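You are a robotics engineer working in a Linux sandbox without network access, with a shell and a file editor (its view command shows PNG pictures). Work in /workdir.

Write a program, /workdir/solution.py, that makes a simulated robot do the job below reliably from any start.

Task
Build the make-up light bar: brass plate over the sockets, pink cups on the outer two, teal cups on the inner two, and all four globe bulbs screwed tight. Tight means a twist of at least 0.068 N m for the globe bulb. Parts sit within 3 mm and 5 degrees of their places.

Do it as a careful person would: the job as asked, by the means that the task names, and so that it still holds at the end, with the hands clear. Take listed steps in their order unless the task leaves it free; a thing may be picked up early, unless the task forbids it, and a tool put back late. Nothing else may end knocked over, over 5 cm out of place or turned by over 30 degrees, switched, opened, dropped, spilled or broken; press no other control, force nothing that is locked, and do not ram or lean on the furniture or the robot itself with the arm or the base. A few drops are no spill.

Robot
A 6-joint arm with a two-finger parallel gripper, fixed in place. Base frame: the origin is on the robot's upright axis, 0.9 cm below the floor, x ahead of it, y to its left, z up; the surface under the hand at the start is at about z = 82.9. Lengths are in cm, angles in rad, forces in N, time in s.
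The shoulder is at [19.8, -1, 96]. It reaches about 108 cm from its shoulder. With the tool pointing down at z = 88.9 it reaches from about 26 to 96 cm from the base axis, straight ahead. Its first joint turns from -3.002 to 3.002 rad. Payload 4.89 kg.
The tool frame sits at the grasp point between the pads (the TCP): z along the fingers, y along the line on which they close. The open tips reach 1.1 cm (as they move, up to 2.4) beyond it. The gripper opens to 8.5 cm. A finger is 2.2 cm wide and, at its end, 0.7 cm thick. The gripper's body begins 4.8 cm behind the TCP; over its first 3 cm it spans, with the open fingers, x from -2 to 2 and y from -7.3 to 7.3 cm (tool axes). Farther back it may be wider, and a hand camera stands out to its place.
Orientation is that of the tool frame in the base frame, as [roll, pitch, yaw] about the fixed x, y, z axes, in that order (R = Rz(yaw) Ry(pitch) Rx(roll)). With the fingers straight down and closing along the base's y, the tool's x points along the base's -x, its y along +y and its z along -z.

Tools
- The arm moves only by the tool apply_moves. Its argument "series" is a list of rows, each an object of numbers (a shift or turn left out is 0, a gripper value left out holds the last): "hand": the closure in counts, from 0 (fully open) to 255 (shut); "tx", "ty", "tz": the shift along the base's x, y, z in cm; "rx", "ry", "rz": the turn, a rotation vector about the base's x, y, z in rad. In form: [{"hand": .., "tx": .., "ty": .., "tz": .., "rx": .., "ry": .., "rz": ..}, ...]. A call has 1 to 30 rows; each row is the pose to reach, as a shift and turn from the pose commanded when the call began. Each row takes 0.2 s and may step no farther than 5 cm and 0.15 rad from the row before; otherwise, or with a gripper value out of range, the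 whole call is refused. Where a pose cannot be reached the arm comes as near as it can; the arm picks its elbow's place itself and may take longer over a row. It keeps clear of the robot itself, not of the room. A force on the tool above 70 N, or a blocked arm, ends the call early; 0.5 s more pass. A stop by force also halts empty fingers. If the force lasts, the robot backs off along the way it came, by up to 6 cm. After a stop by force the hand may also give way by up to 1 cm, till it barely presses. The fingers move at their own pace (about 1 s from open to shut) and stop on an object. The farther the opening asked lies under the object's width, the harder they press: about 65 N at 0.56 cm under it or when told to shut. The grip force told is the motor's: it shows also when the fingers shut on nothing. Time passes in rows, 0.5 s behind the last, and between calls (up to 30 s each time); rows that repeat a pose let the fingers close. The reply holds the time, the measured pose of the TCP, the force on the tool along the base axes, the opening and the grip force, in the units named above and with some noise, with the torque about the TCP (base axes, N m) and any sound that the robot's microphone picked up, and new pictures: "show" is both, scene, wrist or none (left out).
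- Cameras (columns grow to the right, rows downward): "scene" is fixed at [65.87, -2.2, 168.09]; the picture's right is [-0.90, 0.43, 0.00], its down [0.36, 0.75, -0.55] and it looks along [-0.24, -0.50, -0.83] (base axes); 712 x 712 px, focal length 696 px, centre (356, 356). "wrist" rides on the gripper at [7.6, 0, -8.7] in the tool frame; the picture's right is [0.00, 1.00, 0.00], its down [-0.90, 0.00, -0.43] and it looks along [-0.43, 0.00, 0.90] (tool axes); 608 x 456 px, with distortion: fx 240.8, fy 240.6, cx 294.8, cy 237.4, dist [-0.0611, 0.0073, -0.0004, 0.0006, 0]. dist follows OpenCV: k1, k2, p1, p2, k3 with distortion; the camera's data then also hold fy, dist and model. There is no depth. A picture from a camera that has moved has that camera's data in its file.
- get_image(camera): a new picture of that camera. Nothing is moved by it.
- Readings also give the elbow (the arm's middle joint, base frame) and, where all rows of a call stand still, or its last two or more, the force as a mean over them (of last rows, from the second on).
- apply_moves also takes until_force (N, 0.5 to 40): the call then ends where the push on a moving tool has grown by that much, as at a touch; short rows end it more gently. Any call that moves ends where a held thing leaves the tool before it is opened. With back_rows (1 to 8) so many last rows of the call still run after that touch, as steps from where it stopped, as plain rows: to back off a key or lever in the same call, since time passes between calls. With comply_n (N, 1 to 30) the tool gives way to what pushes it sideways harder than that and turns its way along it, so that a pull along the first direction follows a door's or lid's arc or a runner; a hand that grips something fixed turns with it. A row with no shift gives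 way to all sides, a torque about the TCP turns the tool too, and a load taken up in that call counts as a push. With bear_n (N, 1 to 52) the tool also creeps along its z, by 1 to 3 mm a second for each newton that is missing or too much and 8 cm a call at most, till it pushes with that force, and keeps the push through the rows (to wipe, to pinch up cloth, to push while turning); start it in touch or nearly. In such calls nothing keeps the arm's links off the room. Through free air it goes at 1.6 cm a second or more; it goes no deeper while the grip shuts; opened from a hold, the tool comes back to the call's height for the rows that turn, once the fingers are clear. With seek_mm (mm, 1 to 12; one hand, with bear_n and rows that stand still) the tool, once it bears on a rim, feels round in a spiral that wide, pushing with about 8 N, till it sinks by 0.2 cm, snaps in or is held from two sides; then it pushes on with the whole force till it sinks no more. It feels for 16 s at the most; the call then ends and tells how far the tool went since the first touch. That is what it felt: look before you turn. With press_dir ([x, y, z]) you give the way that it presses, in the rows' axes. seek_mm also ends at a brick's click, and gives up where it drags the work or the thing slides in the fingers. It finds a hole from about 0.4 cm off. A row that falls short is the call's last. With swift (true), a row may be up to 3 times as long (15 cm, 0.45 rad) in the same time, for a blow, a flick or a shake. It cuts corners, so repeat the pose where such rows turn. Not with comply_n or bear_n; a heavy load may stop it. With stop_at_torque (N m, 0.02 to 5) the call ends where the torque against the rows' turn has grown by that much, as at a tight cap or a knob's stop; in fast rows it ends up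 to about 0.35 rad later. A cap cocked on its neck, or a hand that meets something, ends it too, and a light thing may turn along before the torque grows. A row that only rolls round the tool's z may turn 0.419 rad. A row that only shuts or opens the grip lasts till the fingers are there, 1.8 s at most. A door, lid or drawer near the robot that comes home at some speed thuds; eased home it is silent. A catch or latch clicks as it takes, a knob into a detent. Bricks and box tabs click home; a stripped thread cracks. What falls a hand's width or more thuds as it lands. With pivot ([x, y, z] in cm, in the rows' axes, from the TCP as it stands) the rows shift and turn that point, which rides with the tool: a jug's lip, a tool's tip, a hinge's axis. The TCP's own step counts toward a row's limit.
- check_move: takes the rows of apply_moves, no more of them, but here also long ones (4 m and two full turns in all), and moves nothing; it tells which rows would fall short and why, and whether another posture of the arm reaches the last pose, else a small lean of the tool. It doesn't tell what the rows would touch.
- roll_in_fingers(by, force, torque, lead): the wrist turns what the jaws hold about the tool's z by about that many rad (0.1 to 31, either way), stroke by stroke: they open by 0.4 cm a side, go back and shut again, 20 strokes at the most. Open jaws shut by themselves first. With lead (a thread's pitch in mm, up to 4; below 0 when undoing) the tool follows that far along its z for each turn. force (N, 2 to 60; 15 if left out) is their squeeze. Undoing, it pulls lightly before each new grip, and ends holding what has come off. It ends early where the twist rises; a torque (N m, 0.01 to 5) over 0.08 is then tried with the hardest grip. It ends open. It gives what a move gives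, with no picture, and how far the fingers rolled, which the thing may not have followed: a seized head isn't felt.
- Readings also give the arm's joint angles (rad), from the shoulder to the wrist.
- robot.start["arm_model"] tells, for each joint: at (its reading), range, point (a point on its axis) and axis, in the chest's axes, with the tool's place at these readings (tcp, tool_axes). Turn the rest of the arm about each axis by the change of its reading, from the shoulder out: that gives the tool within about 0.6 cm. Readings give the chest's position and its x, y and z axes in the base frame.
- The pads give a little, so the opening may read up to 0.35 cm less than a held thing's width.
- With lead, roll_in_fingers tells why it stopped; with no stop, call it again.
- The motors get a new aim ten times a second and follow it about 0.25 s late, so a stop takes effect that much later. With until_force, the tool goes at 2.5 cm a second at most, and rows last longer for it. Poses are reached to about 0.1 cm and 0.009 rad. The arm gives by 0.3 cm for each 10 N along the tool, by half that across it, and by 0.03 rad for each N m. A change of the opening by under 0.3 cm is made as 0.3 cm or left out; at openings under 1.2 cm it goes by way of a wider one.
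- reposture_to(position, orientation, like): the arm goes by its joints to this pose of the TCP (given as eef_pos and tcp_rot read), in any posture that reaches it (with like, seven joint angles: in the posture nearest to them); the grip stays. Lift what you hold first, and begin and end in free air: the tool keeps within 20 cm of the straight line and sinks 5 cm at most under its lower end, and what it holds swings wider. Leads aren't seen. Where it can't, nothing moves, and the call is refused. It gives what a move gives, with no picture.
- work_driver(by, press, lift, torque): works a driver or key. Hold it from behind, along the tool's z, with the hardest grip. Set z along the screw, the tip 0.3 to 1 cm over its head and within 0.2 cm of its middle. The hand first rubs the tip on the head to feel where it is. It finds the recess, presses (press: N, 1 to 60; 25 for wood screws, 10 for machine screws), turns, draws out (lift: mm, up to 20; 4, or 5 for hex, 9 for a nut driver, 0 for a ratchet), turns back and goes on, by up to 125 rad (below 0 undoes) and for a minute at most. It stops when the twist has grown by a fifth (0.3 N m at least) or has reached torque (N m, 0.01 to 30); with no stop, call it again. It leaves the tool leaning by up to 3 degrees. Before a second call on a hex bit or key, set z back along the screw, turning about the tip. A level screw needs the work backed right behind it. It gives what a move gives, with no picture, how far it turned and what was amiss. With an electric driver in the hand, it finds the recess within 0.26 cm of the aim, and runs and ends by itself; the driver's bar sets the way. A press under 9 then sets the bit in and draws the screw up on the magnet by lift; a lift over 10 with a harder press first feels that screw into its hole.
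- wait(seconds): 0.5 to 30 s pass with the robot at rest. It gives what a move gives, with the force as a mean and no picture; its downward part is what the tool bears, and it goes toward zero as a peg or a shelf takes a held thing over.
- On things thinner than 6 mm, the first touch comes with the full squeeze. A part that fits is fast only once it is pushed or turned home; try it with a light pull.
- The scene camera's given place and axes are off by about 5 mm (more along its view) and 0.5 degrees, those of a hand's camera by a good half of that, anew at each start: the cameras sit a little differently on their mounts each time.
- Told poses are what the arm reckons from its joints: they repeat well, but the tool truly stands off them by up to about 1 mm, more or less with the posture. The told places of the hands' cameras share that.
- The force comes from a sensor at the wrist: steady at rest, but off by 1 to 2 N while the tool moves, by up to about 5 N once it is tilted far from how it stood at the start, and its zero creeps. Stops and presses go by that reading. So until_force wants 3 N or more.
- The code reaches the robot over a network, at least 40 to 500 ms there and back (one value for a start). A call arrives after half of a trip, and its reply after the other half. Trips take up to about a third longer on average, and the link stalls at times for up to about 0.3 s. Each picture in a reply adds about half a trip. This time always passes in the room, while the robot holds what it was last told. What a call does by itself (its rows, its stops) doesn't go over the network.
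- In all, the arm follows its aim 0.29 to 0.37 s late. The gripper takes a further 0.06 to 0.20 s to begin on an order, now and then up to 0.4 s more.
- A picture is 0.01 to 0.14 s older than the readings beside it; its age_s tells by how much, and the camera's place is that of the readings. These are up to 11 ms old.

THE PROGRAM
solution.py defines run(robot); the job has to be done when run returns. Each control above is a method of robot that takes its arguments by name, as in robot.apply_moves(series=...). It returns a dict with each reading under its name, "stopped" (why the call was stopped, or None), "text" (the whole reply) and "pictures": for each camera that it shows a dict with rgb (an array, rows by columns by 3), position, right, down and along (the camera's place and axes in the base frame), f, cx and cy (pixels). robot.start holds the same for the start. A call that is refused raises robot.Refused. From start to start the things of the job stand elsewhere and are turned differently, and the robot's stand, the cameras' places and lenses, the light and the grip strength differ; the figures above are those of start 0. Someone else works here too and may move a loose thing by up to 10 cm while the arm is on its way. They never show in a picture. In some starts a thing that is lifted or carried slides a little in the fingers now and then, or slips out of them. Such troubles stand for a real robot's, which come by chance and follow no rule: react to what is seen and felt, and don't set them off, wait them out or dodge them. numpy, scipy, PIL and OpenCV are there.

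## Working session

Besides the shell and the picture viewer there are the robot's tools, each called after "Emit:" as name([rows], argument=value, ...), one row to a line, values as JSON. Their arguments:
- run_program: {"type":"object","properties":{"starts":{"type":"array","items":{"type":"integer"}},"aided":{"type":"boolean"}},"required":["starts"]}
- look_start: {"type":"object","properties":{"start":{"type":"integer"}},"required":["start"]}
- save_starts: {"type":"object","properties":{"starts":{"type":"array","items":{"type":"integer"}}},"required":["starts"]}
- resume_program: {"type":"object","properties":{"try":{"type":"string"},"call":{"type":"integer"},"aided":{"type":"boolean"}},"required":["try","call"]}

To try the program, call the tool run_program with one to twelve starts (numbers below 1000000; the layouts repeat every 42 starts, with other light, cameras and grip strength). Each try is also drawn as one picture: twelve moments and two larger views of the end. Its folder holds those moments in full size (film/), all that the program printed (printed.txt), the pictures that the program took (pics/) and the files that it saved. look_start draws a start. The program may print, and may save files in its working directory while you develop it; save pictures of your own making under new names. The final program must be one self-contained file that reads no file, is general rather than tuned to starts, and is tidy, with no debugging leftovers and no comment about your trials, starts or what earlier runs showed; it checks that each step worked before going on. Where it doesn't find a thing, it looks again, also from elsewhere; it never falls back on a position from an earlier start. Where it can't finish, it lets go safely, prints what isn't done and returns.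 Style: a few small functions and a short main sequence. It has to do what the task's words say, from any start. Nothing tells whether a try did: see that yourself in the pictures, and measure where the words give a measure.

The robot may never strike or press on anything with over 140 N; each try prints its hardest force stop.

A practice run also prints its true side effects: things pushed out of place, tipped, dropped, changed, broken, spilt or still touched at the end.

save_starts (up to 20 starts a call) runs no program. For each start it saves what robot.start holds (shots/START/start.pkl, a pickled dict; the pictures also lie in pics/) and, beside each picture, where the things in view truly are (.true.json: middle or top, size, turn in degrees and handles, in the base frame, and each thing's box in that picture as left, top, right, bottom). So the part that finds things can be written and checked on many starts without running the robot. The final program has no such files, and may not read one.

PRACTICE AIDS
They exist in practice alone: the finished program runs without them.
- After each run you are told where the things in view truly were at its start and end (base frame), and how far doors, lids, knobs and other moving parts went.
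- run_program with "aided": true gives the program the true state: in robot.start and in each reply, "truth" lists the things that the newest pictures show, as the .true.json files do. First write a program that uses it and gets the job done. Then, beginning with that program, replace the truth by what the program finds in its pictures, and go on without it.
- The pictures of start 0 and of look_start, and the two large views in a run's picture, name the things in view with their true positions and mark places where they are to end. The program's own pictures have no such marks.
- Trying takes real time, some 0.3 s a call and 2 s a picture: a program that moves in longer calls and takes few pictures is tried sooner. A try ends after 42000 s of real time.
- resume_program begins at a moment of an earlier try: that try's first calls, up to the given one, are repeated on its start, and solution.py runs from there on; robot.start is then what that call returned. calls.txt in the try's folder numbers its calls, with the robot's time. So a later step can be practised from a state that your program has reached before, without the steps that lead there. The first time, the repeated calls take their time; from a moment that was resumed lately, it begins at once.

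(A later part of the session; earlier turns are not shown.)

Emit:
run_program(starts=[75,82,83,204,215,226,239,235,264,234,269,245], aided=true)

```text
start 75: the program ran to its end; ended at 861 s after 418 calls; force stops 0; side effects: none; picture: runs/037_start75/film.png
truly, at the start (base frame, cm): brass cover plate middle [51.0, 35.7, 83.4], turned -76.0 degrees; fluted socket cup middle [28.7, 67.3, 83.1], turned 31.0 degrees; fluted socket cup middle [39.8, 66.9, 83.6], turned -76.0 degrees; fluted socket cup middle [52.6, 70.1, 83.6], turned -76.0 degrees; fluted socket cup middle [46.2, 68.5, 83.6], turned -76.0 degrees; globe bulb middle [57.7, 46.9, 87.0], turned -76.0 degrees; globe bulb middle [59.7, 39.1, 87.0], turned -76.0 degrees; globe bulb middle [61.6, 31.3, 87.0], turned -76.0 degrees; globe bulb middle [63.5, 23.6, 87.0], turned -76.0 degrees; light bar base middle [42.3, 33.5, 84.9], turned -76.0 degrees; light bar work board middle [48.7, 45.1, 83.1], turned -76.0 degrees; wax heat dial middle [59.4, 60.7, 85.4], turned to 0.0 degrees (shut 0.0, open 140.0)
truly, at the end (base frame, cm): brass cover plate middle [42.1, 33.5, 84.4], turned -76.0 degrees; fluted socket cup middle [39.1, 46.0, 86.1], turned -4.0 degrees; fluted socket cup middle [43.2, 29.4, 86.1], turned -119.0 degrees; fluted socket cup middle [41.1, 37.7, 86.1], turned -109.0 degrees; fluted socket cup middle [45.2, 21.2, 86.1], turned -114.0 degrees; globe bulb middle [39.1, 45.9, 89.4], turned -92.0 degrees; globe bulb middle [41.2, 37.7, 89.4], turned -82.0 degrees; globe bulb middle [43.2, 29.4, 89.4], turned -82.0 degrees; globe bulb middle [45.3, 21.2, 89.4], turned -72.0 degrees; light bar base middle [42.2, 33.6, 84.9], turned -76.0 degrees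; light bar work board middle [48.6, 45.1, 83.1], turned -76.0 degrees; wax heat dial middle [59.4, 60.7, 85.4], turned to 0.0 degrees (shut 0.0, open 140.0); wax warmer middle [68.0, 62.8, 85.2], turned -76.0 degrees; nail lamp button middle [77.3, 37.8, 92.3], slid to -0.0 (shut 0.0, open 0.3); roller heater switch middle [58.5, 75.9, 84.2], turned to -0.0 degrees (shut 0.0, open 50.0); hair dryer middle [44.7, 81.7, 85.0], turned -76.0 degrees
truly, parts that move: wax heat dial turns from 0 (shut) to 140 (open) degrees: 0 at the start, 0 to 0 on the way, 0 at the end; nail lamp button slides from 0 (shut) to 3 (open) mm: -0 at the start, -0 to -0 on the way, -0 at the end; curling wand switch turns from 0 (shut) to 50 (open) degrees: -0 at the start, -0 to -0 on the way, -0 at the end; hair dryer switch turns from 0 (shut) to 50 (open) degrees: -0 at the start, -0 to -0 on the way, -0 at the end; roller heater switch turns from 0 (shut) to 50 (open) degrees: -0 at the start, -0 to -0 on the way, -0 at the end; roller heater lid turns from 0 (shut) to 95 (open) degrees: -0 at the start, -0 to -0 on the way, -0 at the end; sprung minus contact slides from 0 (shut) to 4 (open) mm: -0 at the start, -0 to -0 on the way, -0 at the end
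The light bar is built.

start 82: the program ran to its end; ended at 834 s after 423 calls; force stops 0; side effects: none; picture: runs/037_start82/film.png
truly, at the start (base frame, cm): brass cover plate middle [54.2, -43.1, 84.9], turned -149.0 degrees; fluted socket cup middle [74.9, -10.7, 83.9], turned 58.0 degrees; fluted socket cup middle [80.9, -23.4, 85.1], turned -149.0 degrees; fluted socket cup middle [87.6, -34.8, 85.1], turned -149.0 degrees; fluted socket cup middle [84.2, -29.1, 85.1], turned -149.0 degrees; globe bulb middle [66.8, -46.3, 88.5], turned -149.0 degrees; globe bulb middle [59.9, -50.4, 88.5], turned -149.0 degrees; globe bulb middle [53.0, -54.5, 88.5], turned -149.0 degrees; globe bulb middle [46.1, -58.6, 88.5], turned -149.0 degrees
truly, at the end (base frame, cm): brass cover plate middle [49.6, -35.4, 85.9], turned -149.0 degrees; fluted socket cup middle [60.6, -28.9, 87.6], turned 14.0 degrees; fluted socket cup middle [46.0, -37.6, 87.6], turned -178.0 degrees; fluted socket cup middle [53.3, -33.3, 87.6], turned -173.0 degrees; fluted socket cup middle [38.7, -41.9, 87.6], turned -179.0 degrees; globe bulb middle [60.6, -28.9, 90.9], turned -159.0 degrees; globe bulb middle [53.2, -33.2, 90.9], turned -159.0 degrees; globe bulb middle [45.9, -37.5, 90.9], turned -149.0 degrees; globe bulb middle [38.6, -41.8, 90.9], turned -139.0 degrees; light bar base middle [49.6, -35.3, 86.4], turned -149.0 degrees; light bar work board middle [62.5, -38.2, 84.6], turned -149.0 degrees; wax heat dial middle [80.5, -44.0, 86.9], turned to 0.0 degrees (shut 0.0, open 140.0); wax warmer middle [85.0, -51.6, 86.7], turned -149.0 degrees; nail lamp button middle [63.7, -67.7, 93.8], slid to -0.0 (shut 0.0, open 0.3); roller heater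 switch middle [94.8, -38.7, 85.8], turned to -0.0 degrees (shut 0.0, open 50.0); hair dryer middle [96.5, -23.9, 86.5], turned -149.0 degrees
truly, parts that move: wide middle drawer slides from 0 (shut) to 240 (open) mm: 29.2 at the start, 29.2 to 29.2 on the way, 29.2 at the end; nail lamp button slides from 0 (shut) to 3 (open) mm: -0 at the start, -0 to -0 on the way, -0 at the end; wax heat dial turns from 0 (shut) to 140 (open) degrees: 0 at the start, 0 to 0 on the way, 0 at the end; curling wand switch turns from 0 (shut) to 50 (open) degrees: -0 at the start, -0 to -0 on the way, -0 at the end; roller heater switch turns from 0 (shut) to 50 (open) degrees: -0 at the start, -0 to -0 on the way, -0 at the end; hair dryer switch turns from 0 (shut) to 50 (open) degrees: -0 at the start, -0 to -0 on the way, -0 at the end; roller heater lid turns from 0 (shut) to 95 (open) degrees: -0 at the start, -0 to -0 on the way, -0 at the end; sprung minus contact slides from 0 (shut) to 4 (open) mm: -0 at the start, -0 to -0 on the way, -0 at the end
The light bar is built.

start 83: the program ran to its end; ended at 818 s after 418 calls; force stops 0; side effects: none; picture: runs/037_start83/film.png
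truly, at the start (base frame, cm): brass cover plate middle [26.4, -70.6, 83.6], turned 174.0 degrees; fluted socket cup middle [58.9, -58.2, 82.6], turned -5.0 degrees; fluted socket cup middle [59.5, -70.9, 83.8], turned 174.0 degrees; fluted socket cup middle [58.1, -84.0, 83.8], turned 174.0 degrees; fluted socket cup middle [58.8, -77.5, 83.8], turned 174.0 degrees; globe bulb middle [34.5, -80.8, 87.2], turned 174.0 degrees; globe bulb middle [26.6, -79.9, 87.2], turned 174.0 degrees; globe bulb middle [18.6, -79.0, 87.2], turned 174.0 degrees; globe bulb middle [10.7, -78.2, 87.2], turned 174.0 degrees; light bar base middle [27.3, -61.7, 85.1], turned 174.0 degrees; light bar work board middle [36.0, -71.7, 83.3], turned 174.0 degrees; wax heat dial middle [46.9, -87.2, 85.6], turned to 0.0 degrees (shut 0.0, open 140.0)
truly, at the end (base frame, cm): brass cover plate middle [27.3, -61.7, 84.6], turned 174.0 degrees; fluted socket cup middle [14.6, -60.3, 86.3], turned -41.0 degrees; fluted socket cup middle [23.1, -61.3, 86.3], turned 138.0 degrees; fluted socket cup middle [31.5, -62.1, 86.3], turned 146.0 degrees; fluted socket cup middle [40.0, -63.0, 86.3], turned 155.0 degrees; globe bulb middle [40.0, -63.0, 89.6], turned 158.0 degrees; globe bulb middle [31.5, -62.1, 89.6], turned 158.0 degrees; globe bulb middle [23.1, -61.2, 89.6], turned 167.0 degrees; globe bulb middle [14.6, -60.3, 89.6], turned 178.0 degrees; light bar base middle [27.3, -61.6, 85.1], turned 174.0 degrees; light bar work board middle [36.0, -71.7, 83.3], turned 174.0 degrees; wax heat dial middle [46.9, -87.2, 85.6], turned to 0.0 degrees (shut 0.0, open 140.0); wax warmer middle [45.9, -95.9, 85.4], turned 174.0 degrees; nail lamp button middle [19.3, -96.0, 92.5], slid to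 -0.0 (shut 0.0, open 0.3); roller heater switch middle [61.5, -91.5, 84.5], turned to -0.0 degrees (shut 0.0, open 50.0); hair dryer middle [71.7, -80.6, 85.2], turned 174.0 degrees
truly, parts that move: wax heat dial turns from 0 (shut) to 140 (open) degrees: 0 at the start, 0 to 0 on the way, 0 at the end; curling wand switch turns from 0 (shut) to 50 (open) degrees: -0 at the start, -0 to -0 on the way, -0 at the end; nail lamp button slides from 0 (shut) to 3 (open) mm: -0 at the start, -0 to -0 on the way, -0 at the end; roller heater switch turns from 0 (shut) to 50 (open) degrees: -0 at the start, -0 to -0 on the way, -0 at the end; hair dryer switch turns from 0 (shut) to 50 (open) degrees: -0 at the start, -0 to -0 on the way, -0 at the end; roller heater lid turns from 0 (shut) to 95 (open) degrees: -0 at the start, -0 to -0 on the way, -0 at the end; sprung minus contact slides from 0 (shut) to 4 (open) mm: -0 at the start, -0 to -0 on the way, -0 at the end
The light bar is built.

start 204: the program ran to its end; ended at 816 s after 418 calls; force stops 0; side effects: none; picture: runs/037_start204/film.png
truly, at the start (base frame, cm): brass cover plate middle [63.6, 13.2, 83.6], turned -100.0 degrees; fluted socket cup middle [57.3, 51.2, 83.5], turned 127.0 degrees; fluted socket cup middle [65.9, 46.3, 83.8], turned -100.0 degrees; fluted socket cup middle [78.9, 44.1, 83.8], turned -100.0 degrees; fluted socket cup middle [72.4, 45.2, 83.8], turned -100.0 degrees; globe bulb middle [74.2, 20.7, 87.2], turned -100.0 degrees; globe bulb middle [72.9, 12.8, 87.2], turned -100.0 degrees; globe bulb middle [71.5, 4.9, 87.2], turned -100.0 degrees; globe bulb middle [70.2, -2.9, 87.2], turned -100.0 degrees; light bar base middle [54.7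, 14.7, 85.1], turned -100.0 degrees; light bar work board middle [65.2, 22.8, 83.3], turned -100.0 degrees
truly, at the end (base frame, cm): brass cover plate middle [54.8, 14.8, 84.6], turned -100.0 degrees; fluted socket cup middle [57.0, 27.3, 86.3], turned 136.0 degrees; fluted socket cup middle [54.0, 10.4, 86.3], turned -142.0 degrees; fluted socket cup middle [55.5, 18.9, 86.3], turned -127.0 degrees; fluted socket cup middle [52.6, 2.2, 86.3], turned -138.0 degrees; globe bulb middle [56.9, 27.2, 89.6], turned -119.0 degrees; globe bulb middle [55.5, 18.9, 89.6], turned -109.0 degrees; globe bulb middle [54.0, 10.5, 89.6], turned -100.0 degrees; globe bulb middle [52.5, 2.1, 89.6], turned -100.0 degrees; light bar base middle [54.7, 14.7, 85.1], turned -100.0 degrees; light bar work board middle [65.2, 22.8, 83.3], turned -100.0 degrees; wax heat dial middle [81.3, 32.7, 85.6], turned to 0.0 degrees (shut 0.0, open 140.0); wax warmer middle [90.0, 31.2, 85.4], turned -100.0 degrees; nail lamp button middle [88.5, 4.6, 92.5], slid to -0.0 (shut 0.0, open 0.3); roller heater switch middle [86.6, 47.0, 84.5], turned to -0.0 degrees (shut 0.0, open 50.0); hair dryer middle [76.3, 57.9, 85.2], turned -100.0 degrees
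truly, parts that move: curling wand switch turns from 0 (shut) to 50 (open) degrees: -0 at the start, -0 to -0 on the way, -0 at the end; nail lamp button slides from 0 (shut) to 3 (open) mm: -0 at the start, -0 to -0 on the way, -0 at the end; wax heat dial turns from 0 (shut) to 140 (open) degrees: 0 at the start, 0 to 0 on the way, 0 at the end; hair dryer switch turns from 0 (shut) to 50 (open) degrees: -0 at the start, -0 to -0 on the way, -0 at the end; roller heater switch turns from 0 (shut) to 50 (open) degrees: -0 at the start, -0 to -0 on the way, -0 at the end; roller heater lid turns from 0 (shut) to 95 (open) degrees: -0 at the start, -0 to -0 on the way, -0 at the end; sprung minus contact slides from 0 (shut) to 4 (open) mm: -0 at the start, -0 to -0 on the way, -0 at the end
The light bar is built.

start 215: the program ran to its end; ended at 806 s after 416 calls; force stops 0; side effects: none; picture: runs/037_start215/film.png
truly, at the start (base frame, cm): brass cover plate middle [28.9, -65.0, 83.0], turned -176.0 degrees; fluted socket cup middle [71.0, -52.5, 82.0], turned -2.0 degrees; fluted socket cup middle [61.6, -59.6, 83.2], turned -176.0 degrees; fluted socket cup middle [62.5, -72.8, 83.2], turned -176.0 degrees; fluted socket cup middle [62.0, -66.2, 83.2], turned -176.0 degrees; globe bulb middle [38.7, -73.6, 86.6], turned -176.0 degrees; globe bulb middle [30.7, -74.1, 86.6], turned -176.0 degrees; globe bulb middle [22.7, -74.6, 86.6], turned -176.0 degrees; globe bulb middle [14.7, -75.1, 86.6], turned -176.0 degrees; lavender oil bottle pump middle [-18.6, -78.4, 96.7], slid to -0.0 (shut 0.0, open 1.4); lavender oil bottle middle [-18.6, -79.1, 87.7], turned -176.0 degrees; oil diffuser lid middle [-16.3, -92.4, 91.8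], turned to -0.0 degrees (shut 0.0, open 100.0); diffuser button middle [-16.7, -85.2, 83.1], slid to -0.0 (shut 0.0, open 0.3); curling wand middle [-10.9, -67.0, 82.9], turned -176.0 degrees; oil diffuser middle [-16.3, -92.1, 85.5], turned -176.0 degrees; curling wand switch middle [-0.9, -65.9, 85.5], turned to -0.0 degrees (shut 0.0, open 50.0)
truly, at the end (base frame, cm): brass cover plate middle [28.3, -56.1, 84.0], turned -177.0 degrees; fluted socket cup middle [41.0, -55.3, 85.7], turned -40.0 degrees; fluted socket cup middle [24.0, -56.3, 85.7], turned 154.0 degrees; fluted socket cup middle [32.5, -55.8, 85.7], turned 162.0 degrees; fluted socket cup middle [15.6, -56.9, 85.7], turned 161.0 degrees; globe bulb middle [41.0, -55.3, 89.0], turned 177.0 degrees; globe bulb middle [32.5, -55.8, 89.0], turned 177.0 degrees; globe bulb middle [24.0, -56.3, 89.0], turned -173.0 degrees; globe bulb middle [15.5, -56.8, 89.0], turned -173.0 degrees; light bar base middle [28.3, -56.0, 84.5], turned -176.0 degrees; light bar work board middle [38.6, -64.4, 82.7], turned -176.0 degrees; wax heat dial middle [52.0, -77.8, 85.0], turned to 0.0 degrees (shut 0.0, open 140.0); wax warmer middle [52.5, -86.5, 84.8], turned -176.0 degrees; nail lamp button middle [26.3, -91.2, 91.9], slid to -0.0 (shut 0.0, open 0.3); roller heater switch middle [67.1, -79.5, 83.8], turned to -0.0 degrees (shut 0.0, open 50.0); hair dryer middle [75.3, -67.1, 84.6], turned -176.0 degrees
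truly, parts that move: lavender oil bottle pump slides from 0 (shut) to 14 (open) mm: -0 at the start, -0 to -0 on the way, -0 at the end; oil diffuser lid turns from 0 (shut) to 100 (open) degrees: -0 at the start, -0 to -0 on the way, -0 at the end; diffuser button slides from 0 (shut) to 3 (open) mm: -0 at the start, -0 to -0 on the way, -0 at the end; curling wand switch turns from 0 (shut) to 50 (open) degrees: -0 at the start, -0 to -0 on the way, -0 at the end; sprung minus contact slides from 0 (shut) to 4 (open) mm: -0 at the start, -0 to -0 on the way, -0 at the end; nail lamp button slides from 0 (shut) to 3 (open) mm: -0 at the start, -0 to -0 on the way, -0 at the end; wax heat dial turns from 0 (shut) to 140 (open) degrees: 0 at the start, 0 to 0 on the way, 0 at the end; hair dryer switch turns from 0 (shut) to 50 (open) degrees: -0 at the start, -0 to -0 on the way, -0 at the end
The light bar is built.

start 226: the program ran to its end; ended at 899 s after 431 calls; force stops 0; side effects: none; picture: runs/037_start226/film.png
truly, at the start (base frame, cm): brass cover plate middle [26.3, -63.1, 83.0], turned -172.0 degrees; fluted socket cup middle [65.2, -48.5, 82.0], turned -168.0 degrees; fluted socket cup middle [58.4, -55.0, 83.2], turned -172.0 degrees; fluted socket cup middle [60.4, -68.0, 83.2], turned -172.0 degrees; fluted socket cup middle [59.4, -61.5, 83.2], turned -172.0 degrees; globe bulb middle [36.7, -70.8, 86.6], turned -172.0 degrees; globe bulb middle [28.8, -72.0, 86.6], turned -172.0 degrees; globe bulb middle [20.9, -73.1, 86.6], turned -172.0 degrees; globe bulb middle [13.0, -74.3, 86.6], turned -172.0 degrees; lavender oil bottle pump middle [-20.0, -80.4, 96.7], slid to -0.0 (shut 0.0, open 1.4); lavender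 oil bottle middle [-19.9, -81.0, 87.7], turned -172.0 degrees; oil diffuser lid middle [-16.4, -94.1, 91.9], turned to -0.0 degrees (shut 0.0, open 100.0); diffuser button middle [-17.5, -87.0, 83.1], slid to -0.0 (shut 0.0, open 0.3); curling wand middle [-13.2, -68.4, 82.9], turned -172.0 degrees; curling wand switch middle [-3.3, -66.4, 85.5], turned to -0.0 degrees (shut 0.0, open 50.0); oil diffuser middle [-16.5, -93.8, 85.5], turned -172.0 degrees
truly, at the end (base frame, cm): brass cover plate middle [25.0, -54.2, 84.0], turned -172.0 degrees; fluted socket cup middle [37.7, -52.4, 85.7], turned 159.0 degrees; fluted socket cup middle [20.8, -54.8, 85.7], turned 161.0 degrees; fluted socket cup middle [29.3, -53.6, 85.7], turned 165.0 degrees; fluted socket cup middle [12.4, -56.1, 85.7], turned 164.0 degrees; globe bulb middle [37.6, -52.3, 89.0], turned -173.0 degrees; globe bulb middle [29.2, -53.6, 89.0], turned -173.0 degrees; globe bulb middle [20.8, -54.8, 89.0], turned -164.0 degrees; globe bulb middle [12.4, -56.0, 89.0], turned -164.0 degrees; light bar base middle [25.0, -54.2, 84.5], turned -172.0 degrees; light bar work board middle [35.9, -61.6, 82.7], turned -172.0 degrees; wax heat dial middle [50.3, -73.9, 85.0], turned to 0.0 degrees (shut 0.0, open 140.0); wax warmer middle [51.6, -82.6, 84.8], turned -172.0 degrees; nail lamp button middle [25.8, -89.4, 91.9], slid to -0.0 (shut 0.0, open 0.3); roller heater switch middle [65.6, -74.4, 83.9], turned to -0.0 degrees (shut 0.0, open 50.0); hair dryer middle [72.7, -61.3, 84.6], turned -172.0 degrees
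truly, parts that move: lavender oil bottle pump slides from 0 (shut) to 14 (open) mm: -0 at the start, -0 to -0 on the way, -0 at the end; oil diffuser lid turns from 0 (shut) to 100 (open) degrees: -0 at the start, -0 to -0 on the way, -0 at the end; diffuser button slides from 0 (shut) to 3 (open) mm: -0 at the start, -0 to -0 on the way, -0 at the end; curling wand switch turns from 0 (shut) to 50 (open) degrees: -0 at the start, -0 to -0 on the way, -0 at the end; sprung minus contact slides from 0 (shut) to 4 (open) mm: -0 at the start, -0 to -0 on the way, -0 at the end; nail lamp button slides from 0 (shut) to 3 (open) mm: -0 at the start, -0 to -0 on the way, -0 at the end; wax heat dial turns from 0 (shut) to 140 (open) degrees: 0 at the start, 0 to 0 on the way, 0 at the end; roller heater switch turns from 0 (shut) to 50 (open) degrees: -0 at the start, -0 to -0 on the way, -0 at the end
The light bar is built.

start 239: the program ran to its end; ended at 816 s after 419 calls; force stops 0; side effects: none; picture: runs/037_start239/film.png
truly, at the start (base frame, cm): brass cover plate middle [32.3, -60.0, 83.0], turned 177.0 degrees; fluted socket cup middle [72.8, -53.0, 82.1], turned 18.0 degrees; fluted socket cup middle [65.4, -58.4, 83.3], turned 177.0 degrees; fluted socket cup middle [64.7, -71.6, 83.3], turned 177.0 degrees; fluted socket cup middle [65.1, -65.0, 83.3], turned 177.0 degrees; globe bulb middle [41.0, -69.7, 86.6], turned 177.0 degrees; globe bulb middle [33.0, -69.3, 86.6], turned 177.0 degrees; globe bulb middle [25.0, -68.9, 86.6], turned 177.0 degrees; globe bulb middle [17.0, -68.5, 86.6], turned 177.0 degrees; curling wand switch middle [2.6, -57.5, 85.5], turned to -0.0 degrees (shut 0.0, open 50.0); lavender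 oil bottle pump middle [-16.5, -67.9, 96.8], slid to -0.0 (shut 0.0, open 1.4); curling wand middle [-7.4, -57.5, 82.9], turned 177.0 degrees; rechargeable cell middle [1.9, -68.0, 81.9], turned -163.0 degrees; lavender oil bottle middle [-16.5, -68.5, 87.7], turned 177.0 degrees; rose face cloth middle [-20.2, -36.7, 81.4], its own corners [[-34.3, -47.0, 81.4], [-10.7, -50.8, 81.4], [-6.7, -26.9, 81.4], [-30.3, -23.2, 81.4]], 100% lying open; diffuser button middle [-15.3, -74.9, 83.2], slid to -0.0 (shut 0.0, open 0.3)
truly, at the end (base frame, cm): brass cover plate middle [32.7, -51.0, 84.0], turned 177.0 degrees; fluted socket cup middle [45.4, -51.6, 85.8], turned -26.0 degrees; fluted socket cup middle [28.5, -50.8, 85.8], turned 135.0 degrees; fluted socket cup middle [36.9, -51.2, 85.8], turned 141.0 degrees; fluted socket cup middle [20.0, -50.4, 85.8], turned 145.0 degrees; globe bulb middle [45.4, -51.6, 89.1], turned 154.0 degrees; globe bulb middle [36.9, -51.2, 89.1], turned 164.0 degrees; globe bulb middle [28.4, -50.8, 89.1], turned 174.0 degrees; globe bulb middle [20.0, -50.3, 89.1], turned 174.0 degrees; light bar base middle [32.7, -51.0, 84.6], turned 177.0 degrees; light bar work board middle [42.0, -60.5, 82.8], turned 177.0 degrees; wax heat dial middle [53.7, -75.4, 85.1], turned to 0.0 degrees (shut 0.0, open 140.0); wax warmer middle [53.3, -84.2, 84.8], turned 177.0 degrees; nail lamp button middle [26.6, -85.8, 92.0], slid to -0.0 (shut 0.0, open 0.3); roller heater switch middle [68.6, -78.9, 83.9], turned to -0.0 degrees (shut 0.0, open 50.0); hair dryer middle [78.2, -67.5, 84.7], turned 177.0 degrees
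truly, parts that move: curling wand switch turns from 0 (shut) to 50 (open) degrees: -0 at the start, -0 to -0 on the way, -0 at the end; lavender oil bottle pump slides from 0 (shut) to 14 (open) mm: -0 at the start, -0 to -0 on the way, -0 at the end; diffuser button slides from 0 (shut) to 3 (open) mm: -0 at the start, -0 to -0 on the way, -0 at the end; nail lamp button slides from 0 (shut) to 3 (open) mm: -0 at the start, -0 to -0 on the way, -0 at the end; wax heat dial turns from 0 (shut) to 140 (open) degrees: 0 at the start, 0 to 0 on the way, 0 at the end; roller heater switch turns from 0 (shut) to 50 (open) degrees: -0 at the start, -0 to -0 on the way, -0 at the end; hair dryer switch turns from 0 (shut) to 50 (open) degrees: -0 at the start, -0 to -0 on the way, -0 at the end; roller heater lid turns from 0 (shut) to 95 (open) degrees: -0 at the start, -0 to -0 on the way, -0 at the end
The light bar is built.

start 235: the program ran to its end; ended at 825 s after 418 calls; force stops 0; side effects: none; picture: runs/037_start235/film.png
truly, at the start (base frame, cm): brass cover plate middle [60.6, 27.4, 83.0], turned -93.0 degrees; fluted socket cup middle [49.6, 68.7, 82.0], turned -66.0 degrees; fluted socket cup middle [59.0, 60.6, 83.2], turned -93.0 degrees; fluted socket cup middle [72.2, 59.9, 83.2], turned -93.0 degrees; fluted socket cup middle [65.6, 60.2, 83.2], turned -93.0 degrees; globe bulb middle [70.2, 36.2, 86.6], turned -93.0 degrees; globe bulb middle [69.8, 28.2, 86.6], turned -93.0 degrees; globe bulb middle [69.4, 20.2, 86.6], turned -93.0 degrees; globe bulb middle [69.0, 12.2, 86.6], turned -93.0 degrees; light bar base middle [51.6, 27.9, 84.5], turned -93.0 degrees; light bar work board middle [61.1, 37.1, 82.7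], turned -93.0 degrees; nail lamp button middle [86.3, 21.8, 91.9], slid to -0.0 (shut 0.0, open 0.3); curling wand switch middle [58.0, -2.3, 85.5], turned to -0.0 degrees (shut 0.0, open 50.0); wax heat dial middle [75.9, 48.9, 85.0], turned to 0.0 degrees (shut 0.0, open 140.0)
truly, at the end (base frame, cm): brass cover plate middle [51.6, 27.9, 84.0], turned -93.0 degrees; fluted socket cup middle [52.2, 40.6, 85.7], turned -115.0 degrees; fluted socket cup middle [51.4, 23.6, 85.7], turned -137.0 degrees; fluted socket cup middle [51.8, 32.1, 85.7], turned -127.0 degrees; fluted socket cup middle [50.8, 15.2, 85.7], turned -136.0 degrees; globe bulb middle [52.3, 40.7, 89.0], turned -116.0 degrees; globe bulb middle [51.8, 32.2, 89.0], turned -106.0 degrees; globe bulb middle [51.3, 23.7, 89.0], turned -106.0 degrees; globe bulb middle [50.8, 15.2, 89.0], turned -96.0 degrees; light bar base middle [51.6, 27.9, 84.5], turned -93.0 degrees; light bar work board middle [61.1, 37.1, 82.7], turned -93.0 degrees; wax heat dial middle [75.9, 48.9, 85.0], turned to 0.0 degrees (shut 0.0, open 140.0); wax warmer middle [84.7, 48.4, 84.8], turned -93.0 degrees; nail lamp button middle [86.3, 21.8, 91.9], slid to -0.0 (shut 0.0, open 0.3); roller heater switch middle [79.4, 63.7, 83.9], turned to -0.0 degrees (shut 0.0, open 50.0); hair dryer middle [68.0, 73.3, 84.6], turned -93.0 degrees
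truly, parts that move: nail lamp button slides from 0 (shut) to 3 (open) mm: -0 at the start, -0 to -0 on the way, -0 at the end; curling wand switch turns from 0 (shut) to 50 (open) degrees: -0 at the start, -0 to -0 on the way, -0 at the end; wax heat dial turns from 0 (shut) to 140 (open) degrees: 0 at the start, 0 to 0 on the way, 0 at the end; roller heater switch turns from 0 (shut) to 50 (open) degrees: -0 at the start, -0 to -0 on the way, -0 at the end; hair dryer switch turns from 0 (shut) to 50 (open) degrees: -0 at the start, -0 to -0 on the way, -0 at the end; roller heater lid turns from 0 (shut) to 95 (open) degrees: -0 at the start, -0 to -0 on the way, -0 at the end; sprung minus contact slides from 0 (shut) to 4 (open) mm: -0 at the start, -0 to -0 on the way, -0 at the end
The light bar is built.

start 264: the program ran to its end; ended at 933 s after 420 calls; force stops 0; side effects: none; picture: runs/037_start264/film.png
truly, at the start (base frame, cm): brass cover plate middle [60.1, 21.1, 84.1], turned -91.0 degrees; fluted socket cup middle [45.9, 58.4, 83.2], turned 47.0 degrees; fluted socket cup middle [57.7, 54.2, 84.4], turned -91.0 degrees; fluted socket cup middle [70.9, 53.8, 84.4], turned -91.0 degrees; fluted socket cup middle [64.3, 54.0, 84.4], turned -91.0 degrees; globe bulb middle [69.6, 30.0, 87.7], turned -91.0 degrees; globe bulb middle [69.4, 22.0, 87.7], turned -91.0 degrees; globe bulb middle [69.2, 14.0, 87.7], turned -91.0 degrees; globe bulb middle [68.9, 6.0, 87.7], turned -91.0 degrees; light bar base middle [51.1, 21.3, 85.7], turned -91.0 degrees; curling wand switch middle [58.4, -8.7, 86.6], turned to -0.0 degrees (shut 0.0, open 50.0); light bar work board middle [60.4, 30.8, 83.9], turned -91.0 degrees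; nail lamp button middle [86.0, 16.1, 93.1], slid to -0.0 (shut 0.0, open 0.3); rechargeable cell middle [68.9, -9.1, 83.0], turned -71.0 degrees; curling wand middle [58.6, -18.7, 84.0], turned -91.0 degrees
truly, at the end (base frame, cm): brass cover plate middle [51.2, 21.4, 85.1], turned -92.0 degrees; fluted socket cup middle [51.5, 34.1, 86.9], turned 6.0 degrees; fluted socket cup middle [51.1, 17.1, 86.9], turned -129.0 degrees; fluted socket cup middle [51.3, 25.7, 86.9], turned -121.0 degrees; fluted socket cup middle [50.9, 8.6, 86.9], turned -123.0 degrees; globe bulb middle [51.5, 34.1, 90.2], turned -103.0 degrees; globe bulb middle [51.2, 25.6, 90.2], turned -103.0 degrees; globe bulb middle [51.0, 17.1, 90.2], turned -93.0 degrees; globe bulb middle [50.8, 8.6, 90.2], turned -83.0 degrees; light bar base middle [51.1, 21.4, 85.7], turned -91.0 degrees; light bar work board middle [60.4, 30.8, 83.9], turned -91.0 degrees; wax heat dial middle [74.9, 42.9, 86.2], turned to 0.0 degrees (shut 0.0, open 140.0); wax warmer middle [83.7, 42.7, 85.9], turned -91.0 degrees; nail lamp button middle [86.0, 16.1, 93.1], slid to -0.0 (shut 0.0, open 0.3); roller heater switch middle [78.0, 57.8, 85.0], turned to -0.0 degrees (shut 0.0, open 50.0); hair dryer middle [66.4, 67.1, 85.8], turned -91.0 degrees
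truly, parts that move: curling wand switch turns from 0 (shut) to 50 (open) degrees: -0 at the start, -0 to -0 on the way, -0 at the end; nail lamp button slides from 0 (shut) to 3 (open) mm: -0 at the start, -0 to -0 on the way, -0 at the end; wax heat dial turns from 0 (shut) to 140 (open) degrees: 0 at the start, 0 to 0 on the way, 0 at the end; hair dryer switch turns from 0 (shut) to 50 (open) degrees: -0 at the start, -0 to -0 on the way, -0 at the end; roller heater switch turns from 0 (shut) to 50 (open) degrees: -0 at the start, -0 to -0 on the way, -0 at the end; roller heater lid turns from 0 (shut) to 95 (open) degrees: -0 at the start, -0 to -0 on the way, -0 at the end; sprung minus contact slides from 0 (shut) to 4 (open) mm: -0 at the start, -0 to -0 on the way, -0 at the end
The light bar is built.

start 234: the program ran to its end; ended at 906 s after 418 calls; force stops 0; side effects: none; picture: runs/037_start234/film.png
truly, at the start (base frame, cm): brass cover plate middle [36.3, -61.8, 84.4], turned 179.0 degrees; fluted socket cup middle [68.5, -47.4, 83.5], turned 70.0 degrees; fluted socket cup middle [69.4, -59.2, 84.7], turned 179.0 degrees; fluted socket cup middle [69.1, -72.4, 84.7], turned 179.0 degrees; fluted socket cup middle [69.3, -65.8, 84.7], turned 179.0 degrees; globe bulb middle [45.4, -71.2, 88.0], turned 179.0 degrees; globe bulb middle [37.4, -71.0, 88.0], turned 179.0 degrees; globe bulb middle [29.4, -70.9, 88.0], turned 179.0 degrees; globe bulb middle [21.4, -70.7, 88.0], turned 179.0 degrees
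truly, at the end (base frame, cm): brass cover plate middle [36.4, -52.8, 85.4], turned 178.0 degrees; fluted socket cup middle [23.7, -52.5, 87.2], turned 21.0 degrees; fluted socket cup middle [32.3, -52.7, 87.2], turned 136.0 degrees; fluted socket cup middle [40.7, -52.9, 87.2], turned 149.0 degrees; fluted socket cup middle [49.3, -53.1, 87.2], turned 144.0 degrees; globe bulb middle [49.2, -53.1, 90.5], turned 158.0 degrees; globe bulb middle [40.7, -52.9, 90.5], turned 168.0 degrees; globe bulb middle [32.2, -52.7, 90.5], turned 168.0 degrees; globe bulb middle [23.7, -52.5, 90.5], turned 178.0 degrees; light bar base middle [36.5, -52.8, 86.0], turned 179.0 degrees; light bar work board middle [46.0, -62.0, 84.2], turned 179.0 degrees; wax heat dial middle [58.2, -76.5, 86.5], turned to 0.0 degrees (shut 0.0, open 140.0); wax warmer middle [58.1, -85.3, 86.2], turned 179.0 degrees; nail lamp button middle [31.5, -87.7, 93.4], slid to -0.0 (shut 0.0, open 0.3); roller heater switch middle [73.2, -79.5, 85.3], turned to -0.0 degrees (shut 0.0, open 50.0); hair dryer middle [82.4, -67.8, 86.1], turned 179.0 degrees
truly, parts that move: nail lamp button slides from 0 (shut) to 3 (open) mm: -0 at the start, -0 to -0 on the way, -0 at the end; wax heat dial turns from 0 (shut) to 140 (open) degrees: 0 at the start, 0 to 0 on the way, 0 at the end; curling wand switch turns from 0 (shut) to 50 (open) degrees: -0 at the start, -0 to -0 on the way, -0 at the end; roller heater switch turns from 0 (shut) to 50 (open) degrees: -0 at the start, -0 to -0 on the way, -0 at the end; hair dryer switch turns from 0 (shut) to 50 (open) degrees: -0 at the start, -0 to -0 on the way, -0 at the end; roller heater lid turns from 0 (shut) to 95 (open) degrees: -0 at the start, -0 to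 -0 on the way, -0 at the end; sprung minus contact slides from 0 (shut) to 4 (open) mm: -0 at the start, -0 to -0 on the way, -0 at the end
The light bar is built.

start 269: the program ran to its end; ended at 849 s after 422 calls; force stops 0; side effects: none; picture: runs/037_start269/film.png
truly, at the start (base frame, cm): brass cover plate middle [15.9, -66.1, 83.5], turned 170.0 degrees; fluted socket cup middle [55.3, -56.6, 82.6], turned 85.0 degrees; fluted socket cup middle [48.9, -68.6, 83.8], turned 170.0 degrees; fluted socket cup middle [46.6, -81.6, 83.8], turned 170.0 degrees; fluted socket cup middle [47.8, -75.1, 83.8], turned 170.0 degrees; globe bulb middle [23.3, -76.8, 87.1], turned 170.0 degrees; globe bulb middle [15.4, -75.4, 87.1], turned 170.0 degrees; globe bulb middle [7.6, -74.0, 87.1], turned 170.0 degrees; globe bulb middle [-0.3, -72.6, 87.1], turned 170.0 degrees; wide middle drawer middle [47.3, -47.5, 71.2], slid to 3.8 (shut 0.0, open 24.0)
truly, at the end (base frame, cm): brass cover plate middle [17.4, -57.2, 84.5], turned 170.0 degrees; fluted socket cup middle [30.0, -59.5, 86.3], turned 43.0 degrees; fluted socket cup middle [13.2, -56.5, 86.3], turned 139.0 degrees; fluted socket cup middle [21.6, -58.0, 86.3], turned 138.0 degrees; fluted socket cup middle [4.9, -55.0, 86.3], turned 137.0 degrees; globe bulb middle [29.9, -59.4, 89.6], turned 160.0 degrees; globe bulb middle [21.6, -58.0, 89.6], turned 160.0 degrees; globe bulb middle [13.2, -56.5, 89.6], turned 170.0 degrees; globe bulb middle [4.8, -55.0, 89.6], turned 180.0 degrees; light bar base middle [17.4, -57.2, 85.1], turned 170.0 degrees; light bar work board middle [25.4, -67.8, 83.3], turned 170.0 degrees; wax heat dial middle [35.2, -84.0, 85.6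], turned to 0.0 degrees (shut 0.0, open 140.0); wax warmer middle [33.7, -92.7, 85.3], turned 170.0 degrees; nail lamp button middle [7.1, -91.0, 92.5], slid to -0.0 (shut 0.0, open 0.3); roller heater switch middle [49.5, -89.3, 84.4], turned to -0.0 degrees (shut 0.0, open 50.0); hair dryer middle [60.5, -79.2, 85.1], turned 170.0 degrees
truly, parts that move: wide middle drawer slides from 0 (shut) to 240 (open) mm: 38 at the start, 38 to 38 on the way, 38 at the end; nail lamp button slides from 0 (shut) to 3 (open) mm: -0 at the start, -0 to -0 on the way, -0 at the end; wax heat dial turns from 0 (shut) to 140 (open) degrees: 0 at the start, 0 to 0 on the way, 0 at the end; curling wand switch turns from 0 (shut) to 50 (open) degrees: -0 at the start, -0 to -0 on the way, -0 at the end; hair dryer switch turns from 0 (shut) to 50 (open) degrees: -0 at the start, -0 to -0 on the way, -0 at the end; roller heater switch turns from 0 (shut) to 50 (open) degrees: -0 at the start, -0 to -0 on the way, -0 at the end; roller heater lid turns from 0 (shut) to 95 (open) degrees: -0 at the start, -0 to -0 on the way, -0 at the end; sprung minus contact slides from 0 (shut) to 4 (open) mm: -0 at the start, -0 to -0 on the way, -0 at the end
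The light bar is built.

start 245: the program ran to its end; ended at 822 s after 416 calls; force stops 0; side effects: none; picture: runs/037_start245/film.png
truly, at the start (base frame, cm): brass cover plate middle [67.4, 14.4, 84.7], turned -102.0 degrees; fluted socket cup middle [56.6, 47.5, 83.8], turned -143.0 degrees; fluted socket cup middle [70.8, 47.4, 85.0], turned -102.0 degrees; fluted socket cup middle [83.7, 44.7, 85.0], turned -102.0 degrees; fluted socket cup middle [77.2, 46.0, 85.0], turned -102.0 degrees; globe bulb middle [78.2, 21.5, 88.3], turned -102.0 degrees; globe bulb middle [76.6, 13.7, 88.3], turned -102.0 degrees; globe bulb middle [75.0, 5.9, 88.3], turned -102.0 degrees; globe bulb middle [73.4, -2.0, 88.3], turned -102.0 degrees; light bar base middle [58.5, 16.2, 86.3], turned -102.0 degrees; curling wand switch middle [60.4, -14.6, 87.2], turned to -0.0 degrees (shut 0.0, open 50.0); light bar work board middle [69.3, 23.9, 84.5], turned -102.0 degrees; curling wand middle [58.9, -24.5, 84.6], turned -102.0 degrees; rechargeable cell middle [70.7, -16.9, 83.6], turned -82.0 degrees; nail lamp button middle [92.0, 4.9, 93.7], slid to -0.0 (shut 0.0, open 0.3); roller drawer middle [43.2, -3.7, 70.6], slid to 0.0 (shut 0.0, open 24.0)
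truly, at the end (base frame, cm): brass cover plate middle [58.5, 16.3, 85.7], turned -102.0 degrees; fluted socket cup middle [56.0, 3.8, 87.5], turned 178.0 degrees; fluted socket cup middle [57.6, 12.1, 87.5], turned -144.0 degrees; fluted socket cup middle [59.4, 20.5, 87.5], turned -136.0 degrees; fluted socket cup middle [61.1, 28.8, 87.5], turned -136.0 degrees; globe bulb middle [61.1, 28.8, 90.8], turned -123.0 degrees; globe bulb middle [59.4, 20.5, 90.8], turned -113.0 degrees; globe bulb middle [57.7, 12.1, 90.8], turned -103.0 degrees; globe bulb middle [55.9, 3.8, 90.8], turned -103.0 degrees; light bar base middle [58.5, 16.3, 86.3], turned -102.0 degrees; light bar work board middle [69.3, 23.9, 84.5], turned -102.0 degrees; wax heat dial middle [85.8, 33.3, 86.8], turned to 0.0 degrees (shut 0.0, open 140.0); wide middle drawer middle [53.3, 45.6, 72.4], slid to 0.0 (shut 0.0, open 24.0); wax warmer middle [94.4, 31.5, 86.5], turned -102.0 degrees; nail lamp button middle [92.0, 4.9, 93.7], slid to -0.0 (shut 0.0, open 0.3); roller heater switch middle [91.5, 47.4, 85.6], turned to -0.0 degrees (shut 0.0, open 50.0)
truly, parts that move: curling wand switch turns from 0 (shut) to 50 (open) degrees: -0 at the start, -0 to -0 on the way, -0 at the end; nail lamp button slides from 0 (shut) to 3 (open) mm: -0 at the start, -0 to -0 on the way, -0 at the end; roller drawer slides from 0 (shut) to 240 (open) mm: 0 at the start, 0 to 0 on the way, 0 at the end; wax heat dial turns from 0 (shut) to 140 (open) degrees: 0 at the start, 0 to 0 on the way, 0 at the end; wide middle drawer slides from 0 (shut) to 240 (open) mm: 0 at the start, 0 to 0 on the way, 0 at the end; roller heater switch turns from 0 (shut) to 50 (open) degrees: -0 at the start, -0 to -0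 on the way, -0 at the end; hair dryer switch turns from 0 (shut) to 50 (open) degrees: -0 at the start, -0 to -0 on the way, -0 at the end; roller heater lid turns from 0 (shut) to 95 (open) degrees: -0 at the start, -0 to -0 on the way, -0 at the end
The light bar is built.
```

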